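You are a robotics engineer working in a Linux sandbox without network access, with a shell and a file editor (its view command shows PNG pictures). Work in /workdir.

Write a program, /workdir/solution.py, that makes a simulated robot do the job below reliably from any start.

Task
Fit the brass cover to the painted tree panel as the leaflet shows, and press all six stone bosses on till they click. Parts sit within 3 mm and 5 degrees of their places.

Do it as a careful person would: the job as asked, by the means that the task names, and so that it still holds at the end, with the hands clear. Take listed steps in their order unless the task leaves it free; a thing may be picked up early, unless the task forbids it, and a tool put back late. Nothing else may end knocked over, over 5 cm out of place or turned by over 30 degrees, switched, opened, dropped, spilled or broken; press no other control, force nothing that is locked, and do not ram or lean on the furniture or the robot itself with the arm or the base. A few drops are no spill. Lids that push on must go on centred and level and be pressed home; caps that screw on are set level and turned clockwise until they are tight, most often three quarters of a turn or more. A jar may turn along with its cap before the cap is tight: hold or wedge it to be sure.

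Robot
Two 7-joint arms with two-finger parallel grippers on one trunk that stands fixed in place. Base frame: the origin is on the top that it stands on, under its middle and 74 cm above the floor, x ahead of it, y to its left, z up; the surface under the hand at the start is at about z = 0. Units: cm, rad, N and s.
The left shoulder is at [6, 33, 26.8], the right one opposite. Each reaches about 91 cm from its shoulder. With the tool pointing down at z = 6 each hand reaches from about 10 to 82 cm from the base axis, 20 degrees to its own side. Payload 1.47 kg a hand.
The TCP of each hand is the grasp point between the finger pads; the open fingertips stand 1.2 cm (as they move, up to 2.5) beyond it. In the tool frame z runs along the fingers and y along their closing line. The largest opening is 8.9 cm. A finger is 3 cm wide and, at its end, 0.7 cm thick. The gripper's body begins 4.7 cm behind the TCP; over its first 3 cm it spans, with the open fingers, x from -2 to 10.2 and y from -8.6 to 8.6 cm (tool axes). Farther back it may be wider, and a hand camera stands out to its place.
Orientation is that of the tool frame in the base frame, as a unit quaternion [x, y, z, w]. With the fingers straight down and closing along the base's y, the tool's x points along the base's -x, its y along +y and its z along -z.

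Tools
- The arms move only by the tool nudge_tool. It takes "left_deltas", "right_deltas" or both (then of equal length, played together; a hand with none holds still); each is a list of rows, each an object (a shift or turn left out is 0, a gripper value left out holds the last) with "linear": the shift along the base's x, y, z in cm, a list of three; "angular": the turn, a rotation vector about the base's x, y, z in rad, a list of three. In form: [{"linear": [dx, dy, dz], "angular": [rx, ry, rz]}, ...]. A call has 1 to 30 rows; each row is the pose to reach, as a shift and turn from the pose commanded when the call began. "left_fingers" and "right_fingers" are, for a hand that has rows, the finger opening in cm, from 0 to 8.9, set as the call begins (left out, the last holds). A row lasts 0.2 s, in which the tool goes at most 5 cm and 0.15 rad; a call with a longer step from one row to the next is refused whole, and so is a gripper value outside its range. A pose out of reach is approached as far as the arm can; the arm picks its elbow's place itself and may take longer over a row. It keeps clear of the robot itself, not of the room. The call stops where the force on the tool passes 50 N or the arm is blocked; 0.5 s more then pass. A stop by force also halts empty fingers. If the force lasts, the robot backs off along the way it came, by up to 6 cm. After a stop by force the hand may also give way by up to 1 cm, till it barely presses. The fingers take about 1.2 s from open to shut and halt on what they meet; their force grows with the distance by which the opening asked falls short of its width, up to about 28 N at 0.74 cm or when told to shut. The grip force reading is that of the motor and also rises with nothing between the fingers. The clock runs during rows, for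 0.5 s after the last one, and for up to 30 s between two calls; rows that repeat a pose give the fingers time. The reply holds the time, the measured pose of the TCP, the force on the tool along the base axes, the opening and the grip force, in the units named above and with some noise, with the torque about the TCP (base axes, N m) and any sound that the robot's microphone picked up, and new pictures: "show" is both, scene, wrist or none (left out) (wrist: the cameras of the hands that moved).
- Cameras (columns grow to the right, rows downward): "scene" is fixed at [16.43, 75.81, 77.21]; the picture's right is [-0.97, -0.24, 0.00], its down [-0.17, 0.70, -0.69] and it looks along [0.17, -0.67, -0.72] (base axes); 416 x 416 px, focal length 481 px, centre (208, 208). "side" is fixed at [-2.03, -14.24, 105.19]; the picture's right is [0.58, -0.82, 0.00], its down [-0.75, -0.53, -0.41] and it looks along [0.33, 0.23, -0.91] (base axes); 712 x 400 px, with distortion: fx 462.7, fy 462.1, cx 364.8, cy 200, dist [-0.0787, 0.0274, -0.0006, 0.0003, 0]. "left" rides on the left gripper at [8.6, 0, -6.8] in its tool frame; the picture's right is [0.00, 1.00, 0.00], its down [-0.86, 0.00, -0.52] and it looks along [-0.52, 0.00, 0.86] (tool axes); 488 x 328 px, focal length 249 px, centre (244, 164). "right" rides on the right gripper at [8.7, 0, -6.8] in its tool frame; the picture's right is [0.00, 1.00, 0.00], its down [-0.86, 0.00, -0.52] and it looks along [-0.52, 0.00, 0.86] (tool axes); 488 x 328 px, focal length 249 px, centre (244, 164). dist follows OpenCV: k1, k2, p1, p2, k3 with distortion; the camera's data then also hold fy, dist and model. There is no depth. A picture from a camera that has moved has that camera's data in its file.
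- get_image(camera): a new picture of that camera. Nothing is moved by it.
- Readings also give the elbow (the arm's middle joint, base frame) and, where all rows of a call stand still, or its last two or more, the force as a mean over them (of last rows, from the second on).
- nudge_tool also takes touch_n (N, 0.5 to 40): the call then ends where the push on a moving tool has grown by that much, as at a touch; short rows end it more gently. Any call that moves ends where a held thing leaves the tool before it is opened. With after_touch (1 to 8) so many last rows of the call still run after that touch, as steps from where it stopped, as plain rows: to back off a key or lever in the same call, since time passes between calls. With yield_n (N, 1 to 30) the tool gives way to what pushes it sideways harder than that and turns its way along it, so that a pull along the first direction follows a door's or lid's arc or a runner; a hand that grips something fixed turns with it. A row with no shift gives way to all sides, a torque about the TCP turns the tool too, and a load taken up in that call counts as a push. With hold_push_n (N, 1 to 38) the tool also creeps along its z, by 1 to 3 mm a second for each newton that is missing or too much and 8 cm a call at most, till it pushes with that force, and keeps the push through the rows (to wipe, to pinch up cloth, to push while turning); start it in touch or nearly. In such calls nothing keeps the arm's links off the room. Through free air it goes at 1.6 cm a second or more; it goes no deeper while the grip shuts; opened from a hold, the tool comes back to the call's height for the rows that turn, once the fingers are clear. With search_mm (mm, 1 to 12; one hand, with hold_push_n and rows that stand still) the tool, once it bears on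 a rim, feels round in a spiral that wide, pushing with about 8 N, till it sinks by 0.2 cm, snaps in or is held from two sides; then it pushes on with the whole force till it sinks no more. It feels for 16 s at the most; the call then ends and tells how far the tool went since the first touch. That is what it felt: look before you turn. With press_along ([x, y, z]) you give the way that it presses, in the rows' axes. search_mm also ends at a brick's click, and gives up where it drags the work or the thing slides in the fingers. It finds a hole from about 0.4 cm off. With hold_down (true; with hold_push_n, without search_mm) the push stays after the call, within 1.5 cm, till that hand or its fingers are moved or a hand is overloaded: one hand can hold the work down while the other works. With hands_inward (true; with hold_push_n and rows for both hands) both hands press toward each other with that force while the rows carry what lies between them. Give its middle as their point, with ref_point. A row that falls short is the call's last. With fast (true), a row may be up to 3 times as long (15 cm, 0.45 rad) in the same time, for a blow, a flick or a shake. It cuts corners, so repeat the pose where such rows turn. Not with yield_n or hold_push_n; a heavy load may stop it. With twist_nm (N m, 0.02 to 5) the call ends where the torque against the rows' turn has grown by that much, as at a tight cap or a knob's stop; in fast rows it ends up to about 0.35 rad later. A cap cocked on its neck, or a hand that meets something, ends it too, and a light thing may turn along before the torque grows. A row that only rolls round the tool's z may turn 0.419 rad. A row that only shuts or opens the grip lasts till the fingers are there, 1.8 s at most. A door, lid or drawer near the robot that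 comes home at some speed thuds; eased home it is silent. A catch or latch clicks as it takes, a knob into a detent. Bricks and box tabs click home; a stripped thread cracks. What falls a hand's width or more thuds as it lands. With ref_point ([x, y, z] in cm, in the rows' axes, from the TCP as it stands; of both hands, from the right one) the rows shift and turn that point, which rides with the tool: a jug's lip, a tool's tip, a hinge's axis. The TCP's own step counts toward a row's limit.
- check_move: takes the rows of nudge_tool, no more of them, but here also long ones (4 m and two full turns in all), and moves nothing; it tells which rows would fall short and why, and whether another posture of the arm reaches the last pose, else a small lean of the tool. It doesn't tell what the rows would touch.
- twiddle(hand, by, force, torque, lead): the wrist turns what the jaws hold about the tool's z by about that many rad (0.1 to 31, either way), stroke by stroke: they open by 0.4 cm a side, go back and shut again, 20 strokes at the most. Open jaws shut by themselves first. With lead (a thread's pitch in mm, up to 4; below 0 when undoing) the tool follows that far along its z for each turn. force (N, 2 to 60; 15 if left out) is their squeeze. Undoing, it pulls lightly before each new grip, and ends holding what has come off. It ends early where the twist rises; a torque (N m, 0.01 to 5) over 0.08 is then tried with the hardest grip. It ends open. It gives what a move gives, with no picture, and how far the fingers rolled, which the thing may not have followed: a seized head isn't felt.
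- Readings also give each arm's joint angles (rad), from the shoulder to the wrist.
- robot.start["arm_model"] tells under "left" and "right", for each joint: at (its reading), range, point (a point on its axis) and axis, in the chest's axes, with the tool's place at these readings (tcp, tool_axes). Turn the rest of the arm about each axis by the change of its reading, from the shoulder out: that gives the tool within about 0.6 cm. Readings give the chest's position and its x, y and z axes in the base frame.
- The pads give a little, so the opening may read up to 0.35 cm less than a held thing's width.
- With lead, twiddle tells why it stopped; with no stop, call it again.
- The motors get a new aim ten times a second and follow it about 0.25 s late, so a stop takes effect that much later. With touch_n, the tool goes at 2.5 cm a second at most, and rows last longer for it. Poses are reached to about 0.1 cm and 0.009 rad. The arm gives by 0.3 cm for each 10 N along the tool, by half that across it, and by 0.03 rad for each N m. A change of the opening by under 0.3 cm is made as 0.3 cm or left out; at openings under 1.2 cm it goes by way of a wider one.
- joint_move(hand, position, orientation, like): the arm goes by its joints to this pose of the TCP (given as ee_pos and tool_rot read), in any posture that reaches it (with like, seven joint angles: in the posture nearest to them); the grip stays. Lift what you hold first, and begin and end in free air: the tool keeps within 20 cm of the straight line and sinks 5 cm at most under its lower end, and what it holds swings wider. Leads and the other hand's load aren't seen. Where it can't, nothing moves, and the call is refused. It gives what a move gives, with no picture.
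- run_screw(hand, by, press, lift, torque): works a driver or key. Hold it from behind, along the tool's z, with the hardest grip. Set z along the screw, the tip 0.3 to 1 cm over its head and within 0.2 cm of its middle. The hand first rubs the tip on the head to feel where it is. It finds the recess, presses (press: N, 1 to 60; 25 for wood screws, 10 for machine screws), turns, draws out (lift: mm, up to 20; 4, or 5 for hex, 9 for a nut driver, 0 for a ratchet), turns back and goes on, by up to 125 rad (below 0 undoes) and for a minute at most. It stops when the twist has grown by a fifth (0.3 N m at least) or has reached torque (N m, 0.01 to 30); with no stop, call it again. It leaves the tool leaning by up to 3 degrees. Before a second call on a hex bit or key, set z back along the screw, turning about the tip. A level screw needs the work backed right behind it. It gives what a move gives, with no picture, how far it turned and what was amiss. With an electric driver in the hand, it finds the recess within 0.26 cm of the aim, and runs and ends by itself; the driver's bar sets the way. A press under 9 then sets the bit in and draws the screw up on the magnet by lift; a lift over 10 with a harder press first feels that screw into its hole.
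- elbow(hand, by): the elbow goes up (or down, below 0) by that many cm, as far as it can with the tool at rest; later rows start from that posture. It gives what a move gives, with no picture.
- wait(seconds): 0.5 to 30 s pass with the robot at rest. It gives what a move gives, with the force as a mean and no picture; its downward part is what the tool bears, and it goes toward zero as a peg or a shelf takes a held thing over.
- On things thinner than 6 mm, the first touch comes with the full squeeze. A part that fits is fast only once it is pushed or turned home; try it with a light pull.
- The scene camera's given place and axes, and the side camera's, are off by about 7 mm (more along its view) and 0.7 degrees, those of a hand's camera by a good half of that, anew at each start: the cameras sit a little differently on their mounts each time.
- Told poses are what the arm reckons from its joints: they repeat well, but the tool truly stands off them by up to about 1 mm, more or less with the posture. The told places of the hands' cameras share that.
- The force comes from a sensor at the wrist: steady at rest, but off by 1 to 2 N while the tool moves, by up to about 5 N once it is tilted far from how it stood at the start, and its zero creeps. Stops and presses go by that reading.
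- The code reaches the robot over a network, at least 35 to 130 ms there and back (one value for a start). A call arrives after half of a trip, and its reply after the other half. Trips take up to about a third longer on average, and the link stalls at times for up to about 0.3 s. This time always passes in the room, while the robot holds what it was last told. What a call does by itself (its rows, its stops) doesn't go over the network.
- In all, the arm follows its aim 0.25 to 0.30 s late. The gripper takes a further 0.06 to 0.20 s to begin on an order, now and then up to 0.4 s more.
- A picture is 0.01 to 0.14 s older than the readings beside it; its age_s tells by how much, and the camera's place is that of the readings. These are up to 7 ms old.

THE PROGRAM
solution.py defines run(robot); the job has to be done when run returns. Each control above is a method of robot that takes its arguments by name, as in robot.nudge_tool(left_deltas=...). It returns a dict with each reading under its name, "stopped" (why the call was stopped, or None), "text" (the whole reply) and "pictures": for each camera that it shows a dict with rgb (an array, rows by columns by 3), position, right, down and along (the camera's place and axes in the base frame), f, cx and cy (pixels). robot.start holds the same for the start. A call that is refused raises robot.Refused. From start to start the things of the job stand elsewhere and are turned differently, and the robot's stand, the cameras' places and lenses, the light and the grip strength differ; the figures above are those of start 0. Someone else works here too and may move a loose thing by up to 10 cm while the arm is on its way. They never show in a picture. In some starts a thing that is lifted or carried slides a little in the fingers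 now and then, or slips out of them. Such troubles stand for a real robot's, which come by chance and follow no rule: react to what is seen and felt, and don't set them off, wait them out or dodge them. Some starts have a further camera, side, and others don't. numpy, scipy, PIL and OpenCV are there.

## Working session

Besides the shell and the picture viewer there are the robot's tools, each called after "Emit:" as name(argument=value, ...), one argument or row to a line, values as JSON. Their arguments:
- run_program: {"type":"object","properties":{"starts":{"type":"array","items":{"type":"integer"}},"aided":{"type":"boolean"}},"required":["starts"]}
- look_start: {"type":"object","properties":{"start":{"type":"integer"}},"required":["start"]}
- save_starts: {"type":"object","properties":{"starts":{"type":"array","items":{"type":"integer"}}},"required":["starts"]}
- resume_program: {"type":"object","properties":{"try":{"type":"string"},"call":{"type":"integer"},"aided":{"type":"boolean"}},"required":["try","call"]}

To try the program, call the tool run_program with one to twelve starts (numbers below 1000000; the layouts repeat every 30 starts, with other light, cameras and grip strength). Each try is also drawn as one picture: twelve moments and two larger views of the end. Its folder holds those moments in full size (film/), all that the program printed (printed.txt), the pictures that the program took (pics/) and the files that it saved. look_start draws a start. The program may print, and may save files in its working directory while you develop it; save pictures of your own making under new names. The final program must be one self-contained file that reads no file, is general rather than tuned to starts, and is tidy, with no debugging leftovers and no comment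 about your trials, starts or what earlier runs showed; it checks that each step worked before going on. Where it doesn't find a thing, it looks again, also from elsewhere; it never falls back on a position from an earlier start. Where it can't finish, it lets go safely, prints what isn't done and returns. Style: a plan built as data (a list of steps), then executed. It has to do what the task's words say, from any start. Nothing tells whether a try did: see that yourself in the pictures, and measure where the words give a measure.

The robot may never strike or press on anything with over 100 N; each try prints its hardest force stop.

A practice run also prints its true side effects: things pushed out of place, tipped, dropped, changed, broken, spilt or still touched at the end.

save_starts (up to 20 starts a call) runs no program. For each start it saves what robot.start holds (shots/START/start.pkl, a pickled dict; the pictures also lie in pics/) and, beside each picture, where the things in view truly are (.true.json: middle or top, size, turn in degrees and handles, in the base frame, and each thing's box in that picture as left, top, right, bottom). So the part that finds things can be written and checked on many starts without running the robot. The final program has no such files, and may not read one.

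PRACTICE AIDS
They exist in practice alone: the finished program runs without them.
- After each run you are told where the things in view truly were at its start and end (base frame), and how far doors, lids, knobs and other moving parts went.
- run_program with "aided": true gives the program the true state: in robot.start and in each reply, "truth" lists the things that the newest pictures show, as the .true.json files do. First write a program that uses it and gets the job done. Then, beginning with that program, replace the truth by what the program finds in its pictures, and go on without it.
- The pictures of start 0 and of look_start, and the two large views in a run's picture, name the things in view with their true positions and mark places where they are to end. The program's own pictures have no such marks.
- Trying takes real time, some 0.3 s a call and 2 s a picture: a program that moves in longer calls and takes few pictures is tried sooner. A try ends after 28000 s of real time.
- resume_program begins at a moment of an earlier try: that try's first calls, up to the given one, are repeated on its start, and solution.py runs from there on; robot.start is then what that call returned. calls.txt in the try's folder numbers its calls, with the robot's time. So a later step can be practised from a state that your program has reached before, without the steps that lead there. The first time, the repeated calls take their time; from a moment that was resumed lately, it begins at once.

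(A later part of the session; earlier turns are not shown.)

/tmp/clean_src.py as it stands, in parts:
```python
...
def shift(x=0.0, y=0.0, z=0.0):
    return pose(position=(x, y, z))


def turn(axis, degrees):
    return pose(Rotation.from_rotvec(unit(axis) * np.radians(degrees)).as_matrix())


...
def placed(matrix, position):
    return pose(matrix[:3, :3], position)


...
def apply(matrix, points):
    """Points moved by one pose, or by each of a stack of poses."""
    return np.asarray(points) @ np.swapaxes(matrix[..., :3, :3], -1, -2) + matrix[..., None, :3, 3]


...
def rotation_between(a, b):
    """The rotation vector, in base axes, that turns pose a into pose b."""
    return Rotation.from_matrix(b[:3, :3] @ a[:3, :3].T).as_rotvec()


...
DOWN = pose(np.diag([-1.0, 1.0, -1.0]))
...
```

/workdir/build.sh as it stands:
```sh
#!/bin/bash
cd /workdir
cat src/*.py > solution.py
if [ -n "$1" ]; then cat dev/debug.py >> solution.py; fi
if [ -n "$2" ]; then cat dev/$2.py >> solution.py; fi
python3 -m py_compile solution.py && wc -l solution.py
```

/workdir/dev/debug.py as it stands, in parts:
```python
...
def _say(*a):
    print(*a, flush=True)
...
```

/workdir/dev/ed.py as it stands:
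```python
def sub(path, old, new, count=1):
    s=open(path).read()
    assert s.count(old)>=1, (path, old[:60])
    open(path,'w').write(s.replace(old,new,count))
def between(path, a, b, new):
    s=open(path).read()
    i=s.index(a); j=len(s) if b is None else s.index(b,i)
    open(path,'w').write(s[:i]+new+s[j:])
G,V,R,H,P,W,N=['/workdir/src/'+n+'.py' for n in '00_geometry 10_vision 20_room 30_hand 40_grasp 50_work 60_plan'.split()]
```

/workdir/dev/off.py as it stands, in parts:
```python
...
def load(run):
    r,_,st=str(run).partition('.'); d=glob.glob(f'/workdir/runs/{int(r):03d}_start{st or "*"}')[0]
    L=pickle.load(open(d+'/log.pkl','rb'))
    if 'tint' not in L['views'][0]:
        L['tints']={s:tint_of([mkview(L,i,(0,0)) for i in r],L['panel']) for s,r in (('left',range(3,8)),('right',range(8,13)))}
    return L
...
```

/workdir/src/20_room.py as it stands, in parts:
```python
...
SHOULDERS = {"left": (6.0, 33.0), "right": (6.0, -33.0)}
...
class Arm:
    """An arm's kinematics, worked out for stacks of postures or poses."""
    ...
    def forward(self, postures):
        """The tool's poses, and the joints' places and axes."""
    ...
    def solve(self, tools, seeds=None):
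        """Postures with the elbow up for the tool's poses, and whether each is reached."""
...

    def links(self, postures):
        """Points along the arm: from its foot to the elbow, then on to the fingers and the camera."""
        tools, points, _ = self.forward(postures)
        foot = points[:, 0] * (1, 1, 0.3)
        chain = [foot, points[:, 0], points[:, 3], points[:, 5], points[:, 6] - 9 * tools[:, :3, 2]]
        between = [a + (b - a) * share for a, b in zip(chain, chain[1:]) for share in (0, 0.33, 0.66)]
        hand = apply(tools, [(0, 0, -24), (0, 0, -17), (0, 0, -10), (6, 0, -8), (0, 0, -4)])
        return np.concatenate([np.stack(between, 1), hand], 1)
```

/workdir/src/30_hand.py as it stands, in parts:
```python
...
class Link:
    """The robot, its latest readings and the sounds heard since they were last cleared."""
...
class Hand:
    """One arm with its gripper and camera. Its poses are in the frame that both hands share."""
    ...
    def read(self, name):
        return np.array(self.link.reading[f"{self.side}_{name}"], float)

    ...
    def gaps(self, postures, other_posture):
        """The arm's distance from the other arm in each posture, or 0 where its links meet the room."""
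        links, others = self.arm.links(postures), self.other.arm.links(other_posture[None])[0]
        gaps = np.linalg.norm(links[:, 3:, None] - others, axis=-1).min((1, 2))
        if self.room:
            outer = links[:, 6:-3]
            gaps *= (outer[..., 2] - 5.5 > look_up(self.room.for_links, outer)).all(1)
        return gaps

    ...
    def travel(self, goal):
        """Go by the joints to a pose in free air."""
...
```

Emit:
run_program(
  starts=[25,22],
  aided=true,
)

```text
start 25: the program ran to its end; ended at 1220 s after 868 calls; force stops 0; side effects: none; picture: runs/012_start25/film.png
truly, at the start (base frame, cm): long brass strip middle [34.6, 10.5, 1.8], turned 176.0 degrees; long brass strip middle [26.9, 17.0, 1.8], turned -4.0 degrees; short brass strip middle [43.5, -22.5, 1.8], turned 91.0 degrees; short brass strip middle [35.9, -29.5, 1.8], turned -90.0 degrees; brass arch middle [25.8, -29.0, 1.8], turned -155.0 degrees; red stone boss middle [22.0, 34.2, 2.2], turned -142.0 degrees; red stone boss middle [43.9, 1.8, 2.2], turned -83.0 degrees; red stone boss middle [43.7, 26.6, 2.2], turned 69.0 degrees; red stone boss middle [22.1, 26.8, 2.2], turned 102.0 degrees; green stone boss middle [16.7, -1.5, 2.2], turned -75.0 degrees; green stone boss middle [34.7, 33.3, 2.2], turned -178.0 degrees; painted tree panel middle [30.9, -5.0, 3.5], turned -90.0 degrees; brass cover leaflet middle [56.9, -5.0, 13.3], turned -90.0 degrees; brass cover work board middle [30.9, -5.0, 1.0], turned -90.0 degrees
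truly, at the end (base frame, cm): long brass strip middle [30.9, -12.0, 4.2], turned 0.0 degrees; long brass strip middle [30.8, 1.9, 4.2], turned -179.0 degrees; short brass strip middle [22.0, -5.1, 4.2], turned -90.0 degrees; short brass strip middle [39.7, -4.9, 4.2], turned -90.0 degrees; brass arch middle [25.8, -29.0, 1.8], turned -155.0 degrees; red stone boss middle [22.0, 34.2, 2.2], turned -142.0 degrees; red stone boss middle [39.7, 2.0, 5.8], turned 52.0 degrees; red stone boss middle [39.8, -11.8, 5.8], turned 22.0 degrees; red stone boss middle [21.9, 1.8, 5.8], turned 178.0 degrees; green stone boss middle [16.7, -1.5, 2.2], turned -75.0 degrees; green stone boss middle [34.7, 33.3, 2.2], turned -178.0 degrees

start 22: the program ran to its end; ended at 1024 s after 662 calls; force stops 0; side effects: none; picture: runs/012_start22/film.png
truly, at the start (base frame, cm): long brass strip middle [44.2, -0.1, 1.8], turned -93.0 degrees; long brass strip middle [32.9, 23.5, 1.8], turned 0.0 degrees; short brass strip middle [42.1, -20.4, 1.8], turned -86.0 degrees; short brass strip middle [31.1, -17.8, 1.8], turned -79.0 degrees; brass arch middle [16.5, -25.2, 1.8], turned -88.0 degrees; red stone boss middle [36.2, 36.5, 2.2], turned -177.0 degrees; red stone boss middle [18.9, 23.8, 2.2], turned 50.0 degrees; red stone boss middle [28.6, 35.0, 2.2], turned -123.0 degrees; red stone boss middle [18.4, 29.6, 2.2], turned 23.0 degrees; green stone boss middle [31.0, 13.2, 2.2], turned 128.0 degrees; green stone boss middle [47.0, 25.3, 1.0], turned -127.0 degrees; brass cover leaflet middle [56.9, 0.0, 13.3], turned -90.0 degrees; painted tree panel middle [30.9, 0.0, 3.5], turned -90.0 degrees; brass cover work board middle [30.9, 0.0, 1.0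], turned -90.0 degrees
truly, at the end (base frame, cm): long brass strip middle [30.8, 7.0, 4.2], turned 0.0 degrees; long brass strip middle [30.8, -6.8, 4.2], turned 180.0 degrees; short brass strip middle [39.7, 0.1, 4.2], turned 90.0 degrees; short brass strip middle [21.9, 0.1, 4.2], turned -90.0 degrees; brass arch middle [16.4, -25.1, 1.8], turned -88.0 degrees; red stone boss middle [39.7, 6.9, 5.8], turned 141.0 degrees; red stone boss middle [18.9, 23.8, 2.2], turned 50.0 degrees; red stone boss middle [39.7, -6.9, 5.8], turned -153.0 degrees; red stone boss middle [18.4, 29.6, 2.2], turned 23.0 degrees; green stone boss middle [31.0, 13.2, 2.2], turned 128.0 degrees; green stone boss middle [47.0, 25.3, 1.0], turned -127.0 degrees
```

```bash
cd /workdir && grep -E "ROOM|SETBACK|HOLD|JUDGE|real " runs/012_start22/printed.txt | cut -c1-170 | head -40; echo; grep -E "SETBACK" runs/012_start25/printed.txt | cut -c1-150
```

```text
ROOM panel [30.74  0.06  0.  ] yaw -0.0 tilt 0.0 leaflet [15.   -0.01]
ROOM panel [30.7   0.08  0.  ] yaw -0.0 tilt 0.0 leaflet [15.04 -0.03]
ROOM panel [30.7   0.08  0.  ] yaw -0.0 tilt 0.0 leaflet [16.3 -0. ]
 HOLD long brass strip v34 (0,) changed [-0.05  0.01  0.03] tilt 0.2 ERR(tool) [ 0.16  0.03 -0.07] long br yaw 0.0 tilt 0
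 HOLD long brass strip v35 (0.25,) changed [0. 0. 0.] tilt 0.1 ERR(tool) [ 0.02 -0.09 -0.04] long br yaw -180.0 tilt 0
 JUDGE#15 long brass strip [36] misfit 0.024 gain 0.93
 HOLD long brass strip v40 (0,) changed [ 0.32 -0.04  0.01] tilt 6.0 ERR(tool) [-0.49  0.24 -0.02] long br yaw -93.0 tilt 0
 HOLD long brass strip v44 (0,) changed [-0.02  0.    0.02] tilt 0.1 ERR(tool) [0.08 0.04 0.04] long br yaw -160.0 tilt 0
 HOLD long brass strip v45 (0.25,) changed [0. 0. 0.] tilt 0.2 ERR(tool) [-0.11 -0.03 -0.05] long br yaw 0.0 tilt 0
 JUDGE#23 long brass strip [46] misfit 0.023 gain 0.93
 HOLD short brass strip v50 (0,) changed [-0.   -0.05  0.  ] tilt 0.1 ERR(tool) [ 0.02  0.33 -0.02] short b yaw -85.0 tilt 0
 HOLD short brass strip v51 (0.25,) changed [-0.43  0.06  0.01] tilt 0.1 ERR(tool) [ 0.35  0.15 -0.02] short b yaw -90.0 tilt 0
 HOLD short brass strip v52 (0.25,) changed [-0.63 -0.04 -0.  ] tilt 0.1 ERR(tool) [ 1.02  0.24 -0.02] short b yaw -90.0 tilt 1
SETBACK the short brass strip does not go down on its pins
 HOLD short brass strip v56 (0,) changed [-0.06 -0.    0.03] tilt 0.1 ERR(tool) [ 0.12  0.03 -0.02] short b yaw -180.0 tilt 0
 HOLD short brass strip v57 (0.25,) changed [0. 0. 0.] tilt 0.3 ERR(tool) [ 0.06 -0.08 -0.07] short b yaw 90.0 tilt 0
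 JUDGE#33 short brass strip [58] misfit 0.004 gain 1.01
 HOLD short brass strip v80 (0,) changed [ 0.02 -0.05  0.01] tilt 0.3 ERR(tool) [-0.11  0.25 -0.02] short b yaw -79.0 tilt 0
 HOLD short brass strip v81 (0.25,) changed [0. 0. 0.] tilt 0.2 ERR(tool) [-0.1   0.29  0.02] short b yaw -89.0 tilt 0
 JUDGE#46 short brass strip [82] misfit 0.010 gain 0.99
 HOLD red stone boss v87 (0,) changed [ 0.08 -0.02  0.03] tilt 0.5 ERR(tool) [ 0.02  0.   -0.06] red sto yaw -177.0 tilt 0
 HOLD red stone boss v88 (0.25,) changed [0. 0. 0.] tilt 0.1 ERR(tool) [-0.05 -0.08 -0.09] red sto yaw 139.0 tilt 0
 JUDGE#51 red stone boss [89] misfit 0.028 gain 1.49
 HOLD red stone boss v94 (0,) changed [-0.02 -0.05  0.01] tilt 0.1 ERR(tool) [-0.    0.17 -0.06] red sto yaw -123.0 tilt 0
 HOLD red stone boss v95 (0.25,) changed [0. 0. 0.] tilt 0.1 ERR(tool) [ 0.19  0.21 -0.12] red sto yaw -153.0 tilt 0
 JUDGE#56 red stone boss [96] misfit 0.029 gain 1.44
SETBACK joint_move was refused: it found no way there; nothing moved
SETBACK joint_move was refused: it found no way there; nothing moved
SETBACK joint_move was refused: it found no way there; nothing moved
SETBACK joint_move was refused: it found no way there; nothing moved
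SETBACK joint_move was refused: it found no way there; nothing moved
SETBACK joint_move was refused: it found no way there; nothing moved
SETBACK joint_move was refused: it found no way there; nothing moved
SETBACK joint_move was refused: it found no way there; nothing moved
real 905 s, cpu 148 s

SETBACK joint_move was refused: it found no way there; nothing moved
SETBACK joint_move was refused: it found no way there; nothing moved
SETBACK joint_move was refused: it found no way there; nothing moved
SETBACK joint_move was refused: it found no way there; nothing moved
SETBACK joint_move was refused: it found no way there; nothing moved
SETBACK joint_move was refused: it found no way there; nothing moved
SETBACK joint_move was refused: it found no way there; nothing moved
SETBACK joint_move was refused: it found no way there; nothing moved
SETBACK joint_move was refused: it found no way there; nothing moved
SETBACK joint_move was refused: it found no way there; nothing moved
SETBACK joint_move was refused: it found no way there; nothing moved
SETBACK joint_move was refused: it found no way there; nothing moved
```

```bash
cd /workdir && for s in 22 25; do grep -B4 "SETBACK joint_move was refused" runs/012_start$s/printed.txt | grep -v "^--" | grep -v SETBACK | cut -c1-150 | head -16; echo; done
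```

```text
PICK right red stone boss tool [18.69 23.88  4.08] yaw 60.0 tilt 180.0 held [-0.    0.    2.23] yaw 60.0 tilt 180.0 open 4.1 cost 4.4
   .349 t560 joint l  -> [29.88, 61.29, 42.01] F[0.2, -0.2, 0.2] w8.87 
   .350 t562 nudge r {'right_fingers': 4.1} -> [38.78, -46.06, 41.97] F[0.1, 0.6, 0.0] w4.08 
   .351 t564 joint r  -> [50.06, -9.52, 28.71] F[0.3, 0.4, 0.3] w4.08 
 SUR#62 green stone boss v100 [30.77 13.26  1.85] yaw 0.0 tilt 0.0 misfit 0.112 gain 0.96
   .392 t623 joint l  -> [48.99, 37.46, 35.1] F[0.3, -0.3, 0.2] w8.87 
   .393 t626 joint l  -> [29.87, 61.28, 41.92] F[0.3, -0.3, 0.3] w8.87 
   .394 t628 joint r  -> [47.62, -8.17, 28.38] F[0.4, 0.8, 0.3] w8.87 
 SUR#67 green stone boss v118 [30.76 13.26  1.85] yaw 0.0 tilt 0.0 misfit 0.120 gain 1.03
   .435 t686 joint l  -> [49.11, 37.36, 35.06] F[0.3, -0.1, 0.1] w8.87 
   .436 t688 joint l  -> [29.72, 61.37, 41.96] F[0.2, -0.2, 0.3] w8.87 
   .437 t690 joint r  -> [46.58, -3.6, 28.23] F[0.5, 1.0, -0.3] w8.87 
PICK right red stone boss tool [19.14 23.38  4.08] yaw -45.0 tilt 180.0 held [-0.7   0.    2.23] yaw -45.0 tilt 180.0 open 4.1 cost 6.9
   .483 t755 joint l  -> [29.79, 61.43, 42.04] F[0.1, -0.2, 0.0] w8.87 
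   .484 t758 nudge r {'right_fingers': 4.1} -> [38.86, -46.06, 41.96] F[0.1, 0.6, -0.4] w4.05 
   .485 t760 joint r  -> [50.11, -10.13, 28.57] F[0.3, 0.3, -0.3] w4.05 

PICK right red stone boss tool [22.08 26.78  4.08] yaw 75.0 tilt 180.0 held [-0.    0.    2.23] yaw 75.0 tilt 180.0 open 4.1 cost 2.7
   .267 t409 joint l  -> [29.76, 61.41, 42.05] F[-0.3, 0.1, -0.6] w8.90 
   .268 t411 nudge r {'right_fingers': 4.1} -> [38.7, -46.15, 42.1] F[-0.1, -0.1, -0.1] w4.13 
   .269 t413 joint r  -> [52.16, -9.83, 29.54] F[0.2, -0.4, 0.1] w4.13 
PICK right red stone boss tool [22.08 26.79  4.08] yaw -60.0 tilt 180.0 held [0.   0.   2.23] yaw -60.0 tilt 180.0 open 4.1 cost 4.0
   .316 t482 joint l  -> [29.77, 61.4, 42.02] F[0.2, 0.1, 0.0] w8.90 
   .317 t484 nudge r {'right_fingers': 4.1} -> [38.72, -46.11, 41.97] F[-0.1, 0.0, -0.2] w4.06 
   .318 t486 joint r  -> [52.24, -9.84, 29.42] F[0.3, 0.1, -0.3] w4.06 
PICK right red stone boss tool [22.08 26.79  4.08] yaw 15.0 tilt 180.0 held [0.   0.   2.23] yaw 15.0 tilt 180.0 open 4.1 cost 5.7
   .366 t550 joint l  -> [29.73, 61.41, 42.02] F[-0.1, 0.0, -0.2] w8.90 
   .367 t551 nudge r {'right_fingers': 4.1} -> [38.69, -46.13, 41.92] F[0.1, 0.3, -0.3] w4.06 
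   .368 t554 joint r  -> [52.25, -10.05, 29.62] F[0.1, 0.1, 0.4] w4.06 
PICK right red stone boss tool [22.05 26.82  4.08] yaw -120.0 tilt 180.0 held [-0.    0.    2.23] yaw -120.0 tilt 180.0 open 4.1 cost 7.7
   .415 t612 joint l  -> [29.69, 61.43, 42.06] F[-0.1, 0.0, -0.1] w8.90 
   .416 t614 nudge r {'right_fingers': 4.1} -> [38.81, -46.06, 41.98] F[0.1, 0.1, 0.3] w4.13 
   .417 t617 joint r  -> [52.23, -9.91, 29.58] F[0.5, 0.1, 0.1] w4.13 
```

```bash
cd /workdir && sed -n '349,354p' runs/012_start22/calls.txt; grep -h "PICK" runs/009_start25/printed.txt | cut -c1-110 | sed -n '5,12p'; cat > dev/t_why.py <<'E'

def run(robot):
    link = Link(robot); h = Hand(link, 'right'); h.other = Hand(link, 'left')
    _say('q', h.posture, 'left', h.other.posture)
    def attempt(p, yaw, like=True):
        T = shift(*p) @ turn(Z, yaw + 180) @ DOWN
        q, ok = h.arm.solve(T[None])
        k = dict(like=q[0].tolist()) if like else {}
        try:
            r = robot.joint_move(hand='right', position=list(p), orientation=Rotation.from_matrix(T[:3, :3]).as_quat().tolist(), **k)
            link.reading = r
            _say('OK', p, yaw, like, q[0], h.posture, 'gap', h.gaps(q, h.other.posture)); return True
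        except robot.Refused as e:
            _say('NO', p, yaw, like, q[0], 'gap', h.gaps(q, h.other.posture), e)
            t = h.tool
            r = robot.check_move(right_deltas=[dict(linear=(T[:3, 3] - t[:3, 3]).tolist(), angular=rotation_between(t, T).tolist())])
            _say('   check:', r['text'][:400])
    attempt((18.69, 23.88, 10.2), 60)
    attempt((18.69, 23.88, 10.2), 60, False)
    attempt((30, 20, 15), 60)
    attempt((18.69, 23.88, 10.2), 60)
    attempt((22, 23.88, 10.2), 60)
    attempt((18.69, 23.88, 20), 60)
E
./build.sh dev t_why
```

```text
349 560.3 s joint_move
350 561.9 s nudge_tool
351 563.7 s joint_move
352 565.4 s nudge_tool
353 567.6 s joint_move
354 567.7 s get_image
PICK right short brass strip tool [ 43.58 -22.47   4.03] yaw 90.7 tilt 180.0 held [0.   0.   2.23] yaw -0.0 ti
PICK left red stone boss tool [44.73  1.89  4.08] yaw 180.0 tilt 180.0 held [0.7  0.   2.23] yaw 180.0 tilt 18
PICK left red stone boss tool [43.87 26.69  4.08] yaw -15.0 tilt 180.0 held [0.   0.   2.23] yaw -15.0 tilt 18
PICK right red stone boss tool [22.22 26.94  4.08] yaw 75.0 tilt 180.0 held [0.   0.   2.23] yaw 75.0 tilt 180
PICK right red stone boss tool [22.11 34.29  4.08] yaw 75.0 tilt 180.0 held [0.   0.   2.23] yaw 75.0 tilt 180
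PICK left red stone boss tool [43.5  -3.97  4.99] yaw -179.5 tilt 170.0 held [1.   0.   2.43] yaw -142.6 tilt 
PICK left red stone boss tool [35.62  5.95  4.44] yaw -88.9 tilt 176.8 held [-1.    0.    2.03] yaw 88.8 tilt 
PICK left red stone boss tool [34.92  7.16  4.37] yaw -122.3 tilt 170.0 held [-1.    0.    2.23] yaw -22.1 til
1810 solution.py
```

Emit:
resume_program(
  try="012_start22",
  call=351,
)

```text
start 22: the program ran to its end; ended at 567 s after 11 calls; force stops 0; side effects: none; picture: runs/013_start22/film.png
truly, at the start (base frame, cm): long brass strip middle [44.2, -0.1, 1.8], turned -93.0 degrees; long brass strip middle [32.9, 23.5, 1.8], turned 0.0 degrees; short brass strip middle [42.1, -20.4, 1.8], turned -86.0 degrees; short brass strip middle [31.1, -17.8, 1.8], turned -79.0 degrees; brass arch middle [16.5, -25.2, 1.8], turned -88.0 degrees; red stone boss middle [36.2, 36.5, 2.2], turned -177.0 degrees; red stone boss middle [18.9, 23.8, 2.2], turned 50.0 degrees; red stone boss middle [28.6, 35.0, 2.2], turned -123.0 degrees; red stone boss middle [18.4, 29.6, 2.2], turned 23.0 degrees; green stone boss middle [31.0, 13.2, 2.2], turned 128.0 degrees; green stone boss middle [47.0, 25.3, 1.0], turned -127.0 degrees; brass cover leaflet middle [56.9, 0.0, 13.3], turned -90.0 degrees; painted tree panel middle [30.9, 0.0, 3.5], turned -90.0 degrees; brass cover work board middle [30.9, 0.0, 1.0], turned -90.0 degrees
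truly, at the end (base frame, cm): long brass strip middle [30.8, 7.0, 4.2], turned 0.0 degrees; long brass strip middle [30.8, -6.8, 4.2], turned 180.0 degrees; short brass strip middle [39.7, 0.1, 4.2], turned 90.0 degrees; short brass strip middle [21.9, 0.1, 4.2], turned -90.0 degrees; brass arch middle [16.4, -25.1, 1.8], turned -88.0 degrees; red stone boss middle [39.7, 6.9, 5.8], turned 141.0 degrees; red stone boss middle [18.9, 23.8, 2.2], turned 50.0 degrees; red stone boss middle [39.7, -6.9, 5.8], turned -153.0 degrees; red stone boss middle [18.4, 29.6, 2.2], turned 23.0 degrees; green stone boss middle [31.0, 13.2, 2.2], turned 128.0 degrees; green stone boss middle [47.0, 25.3, 1.0], turned -127.0 degrees; painted tree panel middle [30.8, 0.0, 3.5], turned -90.0 degrees; brass cover work board middle [30.9, 0.0, 1.0], turned -90.0 degrees; brass cover leaflet middle [56.9, 0.0, 13.3], turned -90.0 degrees
q [ 0.34  0.07  0.15  1.78 -0.01  1.29  0.17] left [-0.86 -0.32 -0.01  1.81 -0.    1.65  0.  ]
NO (18.69, 23.88, 10.2) 60 True [ 1.35  0.51  0.    1.72 -0.    0.91  0.3 ] gap [15.63] it found no way there; nothing moved
   check: right hand would fall short: row 1 (row 1: the arm would meet the other arm; short by 3.9 cm and 0.052 rad; no clear posture reaches the last pose from here; it does with the tool turned by [0.122, 0.227, 0.0] rad about the base axes)
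NO (18.69, 23.88, 10.2) 60 False [ 1.35  0.51  0.    1.72 -0.    0.91  0.3 ] gap [15.63] it found no way there; nothing moved
   check: right hand would fall short: row 1 (row 1: the arm would meet the other arm; short by 3.9 cm and 0.052 rad; no clear posture reaches the last pose from here; it does with the tool turned by [0.122, 0.227, 0.0] rad about the base axes)
OK (30, 20, 15) 60 True [1.15 0.44 0.   1.68 0.   1.02 0.1 ] [ 1.12  0.44  0.03  1.68 -0.02  1.02  0.11] gap [27.33]
NO (18.69, 23.88, 10.2) 60 True [ 1.35  0.51  0.    1.72 -0.    0.91  0.3 ] gap [15.63] it found no way there; nothing moved
   check: right hand would fall short: row 1 (row 1: the arm would meet the other arm; short by 3.6 cm and 0.0 rad; no clear posture reaches the last pose from here; it does with the tool turned by [0.14, 0.227, 0.0] rad about the base axes)
NO (22, 23.88, 10.2) 60 True [1.3  0.54 0.   1.68 0.   0.92 0.25] gap [18.42] it found no way there; nothing moved
   check: right hand would fall short: row 1 (row 1: the arm would meet the other arm; short by 0.4 cm and 0.0 rad; no clear posture reaches the last pose from here; it does with the tool turned by [0.14, 0.227, 0.0] rad about the base axes)
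NO (18.69, 23.88, 20) 60 True [1.35 0.4  0.   1.6  0.   1.15 0.3 ] gap [15.82] it found no way there; nothing moved
   check: right hand would fall short: row 1 (row 1: the arm would meet the other arm; short by 4.6 cm and 0.0 rad; no clear posture reaches the last pose from here)
```

```bash
cd /workdir && cat > dev/t_why.py <<'E'

import re
def run(robot):
    link = Link(robot); L, R = Hand(link, 'left'), Hand(link, 'right'); L.other, R.other = R, L
    Link.call = lambda self, control, **k: _plain(self, control, **k)
    data = []
    def probe(h, theta, yaw, z, pitch):
        base = np.r_[SHOULDERS[h.other.side], z]; s = 1 if h is R else -1
        d = turn(Z, s * theta)[:3, 0]
        O = turn(np.cross(Z, d), pitch) @ turn(Z, s * yaw + 180) @ DOWN
        t = h.tool
        A, B = placed(O, base + 27 * d), placed(O, base + 6 * d)
        r = robot.check_move(**{h.side + '_deltas': [dict(linear=(T[:3, 3] - t[:3, 3]).tolist(), angular=rotation_between(t, T).tolist()) for T in (A, B)]})
        m = re.search(r'row 2: ([^;]*); short by ([\d.]+) cm', r['text'])
        if not m or 'row 1' in r['text']: return '  -  '
        rad = 6 + float(m.group(2))
        data.append((h.side, placed(O, base + rad * d), h.other.posture, m.group(1)))
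        return '%4.1f%s' % (rad, ' ' if 'other arm' in m.group(1) else '?')
    for h, angles in ((R, (50, 20, 0, 80)), (L, (-22, 0))):
        if h is L:
            R.travel(R.parking); L.travel(shift(35, -5, 20) @ turn(Z, 180 - 50) @ DOWN)
        for outward in angles:
            h.other.travel(shift(*SHOULDERS[h.other.side], 42) @ turn(Z, outward) @ shift(37) @ turn(Z, 180) @ DOWN)
            for yaw, z, pitch in ((60, 4, 0), (60, 12, 0), (0, 4, 0), (150, 4, 0), (-30, 4, 0), (60, 4, 15)):
                _say(h.side, outward, (yaw, z, pitch), ' '.join(probe(h, th, yaw, z, pitch) for th in (-70, -50, -30, -10, 10, 30)))
    _pk.dump(data, open('self.pkl', 'wb'))
def _plain(self, control, **k):
    r = getattr(self.robot, control)(**k); self.reading = r; return r
E
./build.sh dev t_why
```

```text
1815 solution.py
```

Emit:
resume_program(
  try="012_start22",
  call=351,
)

```text
start 22: the program ran to its end; ended at 598 s after 225 calls; force stops 0; side effects: none; picture: runs/014_start22/film.png
truly, at the start (base frame, cm): long brass strip middle [44.2, -0.1, 1.8], turned -93.0 degrees; long brass strip middle [32.9, 23.5, 1.8], turned 0.0 degrees; short brass strip middle [42.1, -20.4, 1.8], turned -86.0 degrees; short brass strip middle [31.1, -17.8, 1.8], turned -79.0 degrees; brass arch middle [16.5, -25.2, 1.8], turned -88.0 degrees; red stone boss middle [36.2, 36.5, 2.2], turned -177.0 degrees; red stone boss middle [18.9, 23.8, 2.2], turned 50.0 degrees; red stone boss middle [28.6, 35.0, 2.2], turned -123.0 degrees; red stone boss middle [18.4, 29.6, 2.2], turned 23.0 degrees; green stone boss middle [31.0, 13.2, 2.2], turned 128.0 degrees; green stone boss middle [47.0, 25.3, 1.0], turned -127.0 degrees; brass cover leaflet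 middle [56.9, 0.0, 13.3], turned -90.0 degrees; painted tree panel middle [30.9, 0.0, 3.5], turned -90.0 degrees; brass cover work board middle [30.9, 0.0, 1.0], turned -90.0 degrees
truly, at the end (base frame, cm): long brass strip middle [30.8, 7.0, 4.2], turned 0.0 degrees; long brass strip middle [30.8, -6.8, 4.2], turned 180.0 degrees; short brass strip middle [39.7, 0.1, 4.2], turned 90.0 degrees; short brass strip middle [21.9, 0.1, 4.2], turned -90.0 degrees; brass arch middle [16.4, -25.1, 1.8], turned -88.0 degrees; red stone boss middle [39.7, 6.9, 5.8], turned 141.0 degrees; red stone boss middle [18.9, 23.8, 2.2], turned 50.0 degrees; red stone boss middle [39.7, -6.9, 5.8], turned -153.0 degrees; red stone boss middle [18.4, 29.6, 2.2], turned 23.0 degrees; green stone boss middle [31.0, 13.2, 2.2], turned 128.0 degrees; green stone boss middle [47.0, 25.3, 1.0], turned -127.0 degrees; painted tree panel middle [30.8, 0.0, 3.5], turned -90.0 degrees; brass cover work board middle [30.9, 0.0, 1.0], turned -90.0 degrees; brass cover leaflet middle [56.9, 0.0, 13.3], turned -90.0 degrees
right 50 (60, 4, 0) 16.6  17.9  17.4  17.3    -     -  
right 50 (60, 12, 0) 17.7  19.0  19.0  16.5    -     -  
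right 50 (0, 4, 0) 16.8  17.9  17.4  17.6    -     -  
right 50 (150, 4, 0) 16.6  17.8  17.8? 17.6    -     -  
right 50 (-30, 4, 0) 16.8  17.9  17.4  16.5    -     -  
right 50 (60, 4, 15) 10.3  11.8  12.8? 12.8?   -     -  
right 20 (60, 4, 0) 17.7  16.5  15.3? 15.1?   -     -  
right 20 (60, 12, 0) 18.3  18.1  14.5  13.9?   -     -  
right 20 (0, 4, 0) 17.8  16.5  14.4  14.1    -     -  
right 20 (150, 4, 0) 17.6  16.5  17.8? 17.6?   -     -  
right 20 (-30, 4, 0) 17.8  16.5  14.4  14.4    -     -  
right 20 (60, 4, 15) 11.9  11.6? 12.8? 12.8?   -     -  
right 0 (60, 4, 0) 16.5  13.9  15.3? 15.2?   -     -  
right 0 (60, 12, 0) 17.8  15.3  13.9? 13.9?   -     -  
right 0 (0, 4, 0) 16.5  13.6  12.3  13.1?   -     -  
right 0 (150, 4, 0) 16.4  16.2? 17.9? 17.6?   -     -  
right 0 (-30, 4, 0) 16.5  13.6  12.6? 13.1?   -     -  
right 0 (60, 4, 15) 11.0  11.6? 12.8? 12.8?   -     -  
right 80 (60, 4, 0) 14.3  15.7  17.9  18.2    -     -  
right 80 (60, 12, 0) 16.9  17.8  19.1  19.0    -     -  
right 80 (0, 4, 0) 14.3  15.8  17.9  18.5    -     -  
right 80 (150, 4, 0) 14.1  16.2  17.8  17.9    -     -  
right 80 (-30, 4, 0) 14.4  15.8  17.9  18.5    -     -  
right 80 (60, 4, 15) 10.2? 11.6? 12.8? 12.8    -     -  
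left -22 (60, 4, 0) 17.8  16.8  16.0? 15.6?   -     -  
left -22 (60, 12, 0) 18.3  18.2  15.1  14.7?   -     -  
left -22 (0, 4, 0) 17.8  16.8  15.4  13.4?   -     -  
left -22 (150, 4, 0) 17.8  16.8  17.8? 17.4?   -     -  
left -22 (-30, 4, 0) 17.8  16.8  15.4  13.4    -     -  
left -22 (60, 4, 15) 11.9  13.2? 14.0? 13.9?   -     -  
left 0 (60, 4, 0) 16.5  14.7? 16.0? 15.6?   -     -  
left 0 (60, 12, 0) 17.8  15.1  15.3? 14.8    -     -  
left 0 (0, 4, 0) 16.5  13.6  12.3  13.0    -     -  
left 0 (150, 4, 0) 16.5  16.2? 17.8? 17.4?   -     -  
left 0 (-30, 4, 0) 16.5  13.7  12.7  13.0    -     -  
left 0 (60, 4, 15) 11.4? 13.2? 14.0? 13.9?   -     -
```

```bash
cd /workdir && python3 - <<'E'
exec(open('/workdir/dev/ed.py').read())
between(R,'    def links(self, postures):',None,'''    def links(self, postures):
        """Points along the arm: five on its foot and shoulder, then on by the elbow to the fingers and the camera."""
        tools, points, axes = self.forward(postures)
        shoulder = points[:, 0]
        trunk = [shoulder * (1, 1, share) for share in (0.2, 0.45, 0.7)] + [shoulder + 6.5 * axes[:, 1] * side for side in (1, -1)]
        chain = [shoulder, points[:, 3], points[:, 5], points[:, 6] - 9 * tools[:, :3, 2]]
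        between = [a + (b - a) * share for a, b in zip(chain, chain[1:]) for share in (0, 0.33, 0.66)]
        hand = apply(tools, [(0, 0, -24), (0, 0, -17), (0, 0, -10), (6, 0, -8), (0, 0, -4)])
        return np.concatenate([np.stack(trunk + between, 1), hand], 1)
''')
sub(H,'links[:, 3:, None]','links[:, 6:, None]')
sub(H,'links[:, 6:-3]','links[:, 8:-3]')
E
cat > /tmp/a.py <<'E'
exec(open('/workdir/dev/off.py').read())
st=pickle.load(open('shots/22/start.pkl','rb'))
A={s:Arm(st,s) for s in ('left','right')}
D=pickle.load(open('runs/014_start22/self.pkl','rb'))
from collections import defaultdict
out=defaultdict(list)
for side,T,oq,why in D:
    q,ok=A[side].solve(T[None]); l=A[side].links(q)[0]; o=A['left' if side=='right' else 'right'].links(oq[None])[0]
    d=np.linalg.norm(l[6:,None]-o,axis=-1); i,j=np.unravel_index(d.argmin(),d.shape)
    out[(why,i+6,j)].append(round(d.min(),1))
for k,v in sorted(out.items()): print(k,len(v),min(v),max(v))
E
python3 /tmp/a.py
```

```text
('the arm would meet the other arm', np.int64(11), np.int64(3)) 2 11.8 11.8
('the arm would meet the other arm', np.int64(12), np.int64(3)) 1 9.9 9.9
('the arm would meet the other arm', np.int64(12), np.int64(4)) 6 10.8 11.8
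('the arm would meet the other arm', np.int64(13), np.int64(3)) 2 10.5 10.8
('the arm would meet the other arm', np.int64(13), np.int64(4)) 6 10.5 12.2
('the arm would meet the other arm', np.int64(14), np.int64(3)) 16 9.6 11.4
('the arm would meet the other arm', np.int64(14), np.int64(4)) 38 9.6 12.2
('the arm would meet the other arm', np.int64(15), np.int64(3)) 4 10.9 12.4
('the arm would meet the other arm', np.int64(15), np.int64(4)) 9 10.6 13.2
('the arm would meet the other arm', np.int64(15), np.int64(5)) 1 14.9 14.9
('the arm would meet the other arm', np.int64(17), np.int64(1)) 7 9.8 11.4
('the arm would meet the other arm', np.int64(17), np.int64(3)) 1 11.3 11.3
('the arm would meet the other arm', np.int64(17), np.int64(4)) 4 10.7 12.7
("the arm would meet the robot's body", np.int64(11), np.int64(3)) 1 14.1 14.1
("the arm would meet the robot's body", np.int64(11), np.int64(4)) 3 12.0 13.8
("the arm would meet the robot's body", np.int64(12), np.int64(3)) 2 9.9 11.9
("the arm would meet the robot's body", np.int64(12), np.int64(4)) 2 11.7 12.6
("the arm would meet the robot's body", np.int64(13), np.int64(3)) 1 13.9 13.9
("the arm would meet the robot's body", np.int64(13), np.int64(4)) 2 10.8 13.3
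("the arm would meet the robot's body", np.int64(14), np.int64(3)) 2 10.6 11.6
("the arm would meet the robot's body", np.int64(14), np.int64(4)) 3 11.2 11.9
("the arm would meet the robot's body", np.int64(15), np.int64(3)) 3 12.7 13.4
("the arm would meet the robot's body", np.int64(15), np.int64(4)) 4 12.2 12.8
("the arm would meet the robot's body", np.int64(15), np.int64(5)) 1 14.1 14.1
("the arm would meet the robot's body", np.int64(17), np.int64(1)) 13 9.7 14.4
("the arm would meet the robot's body", np.int64(18), np.int64(0)) 10 12.9 15.2
```

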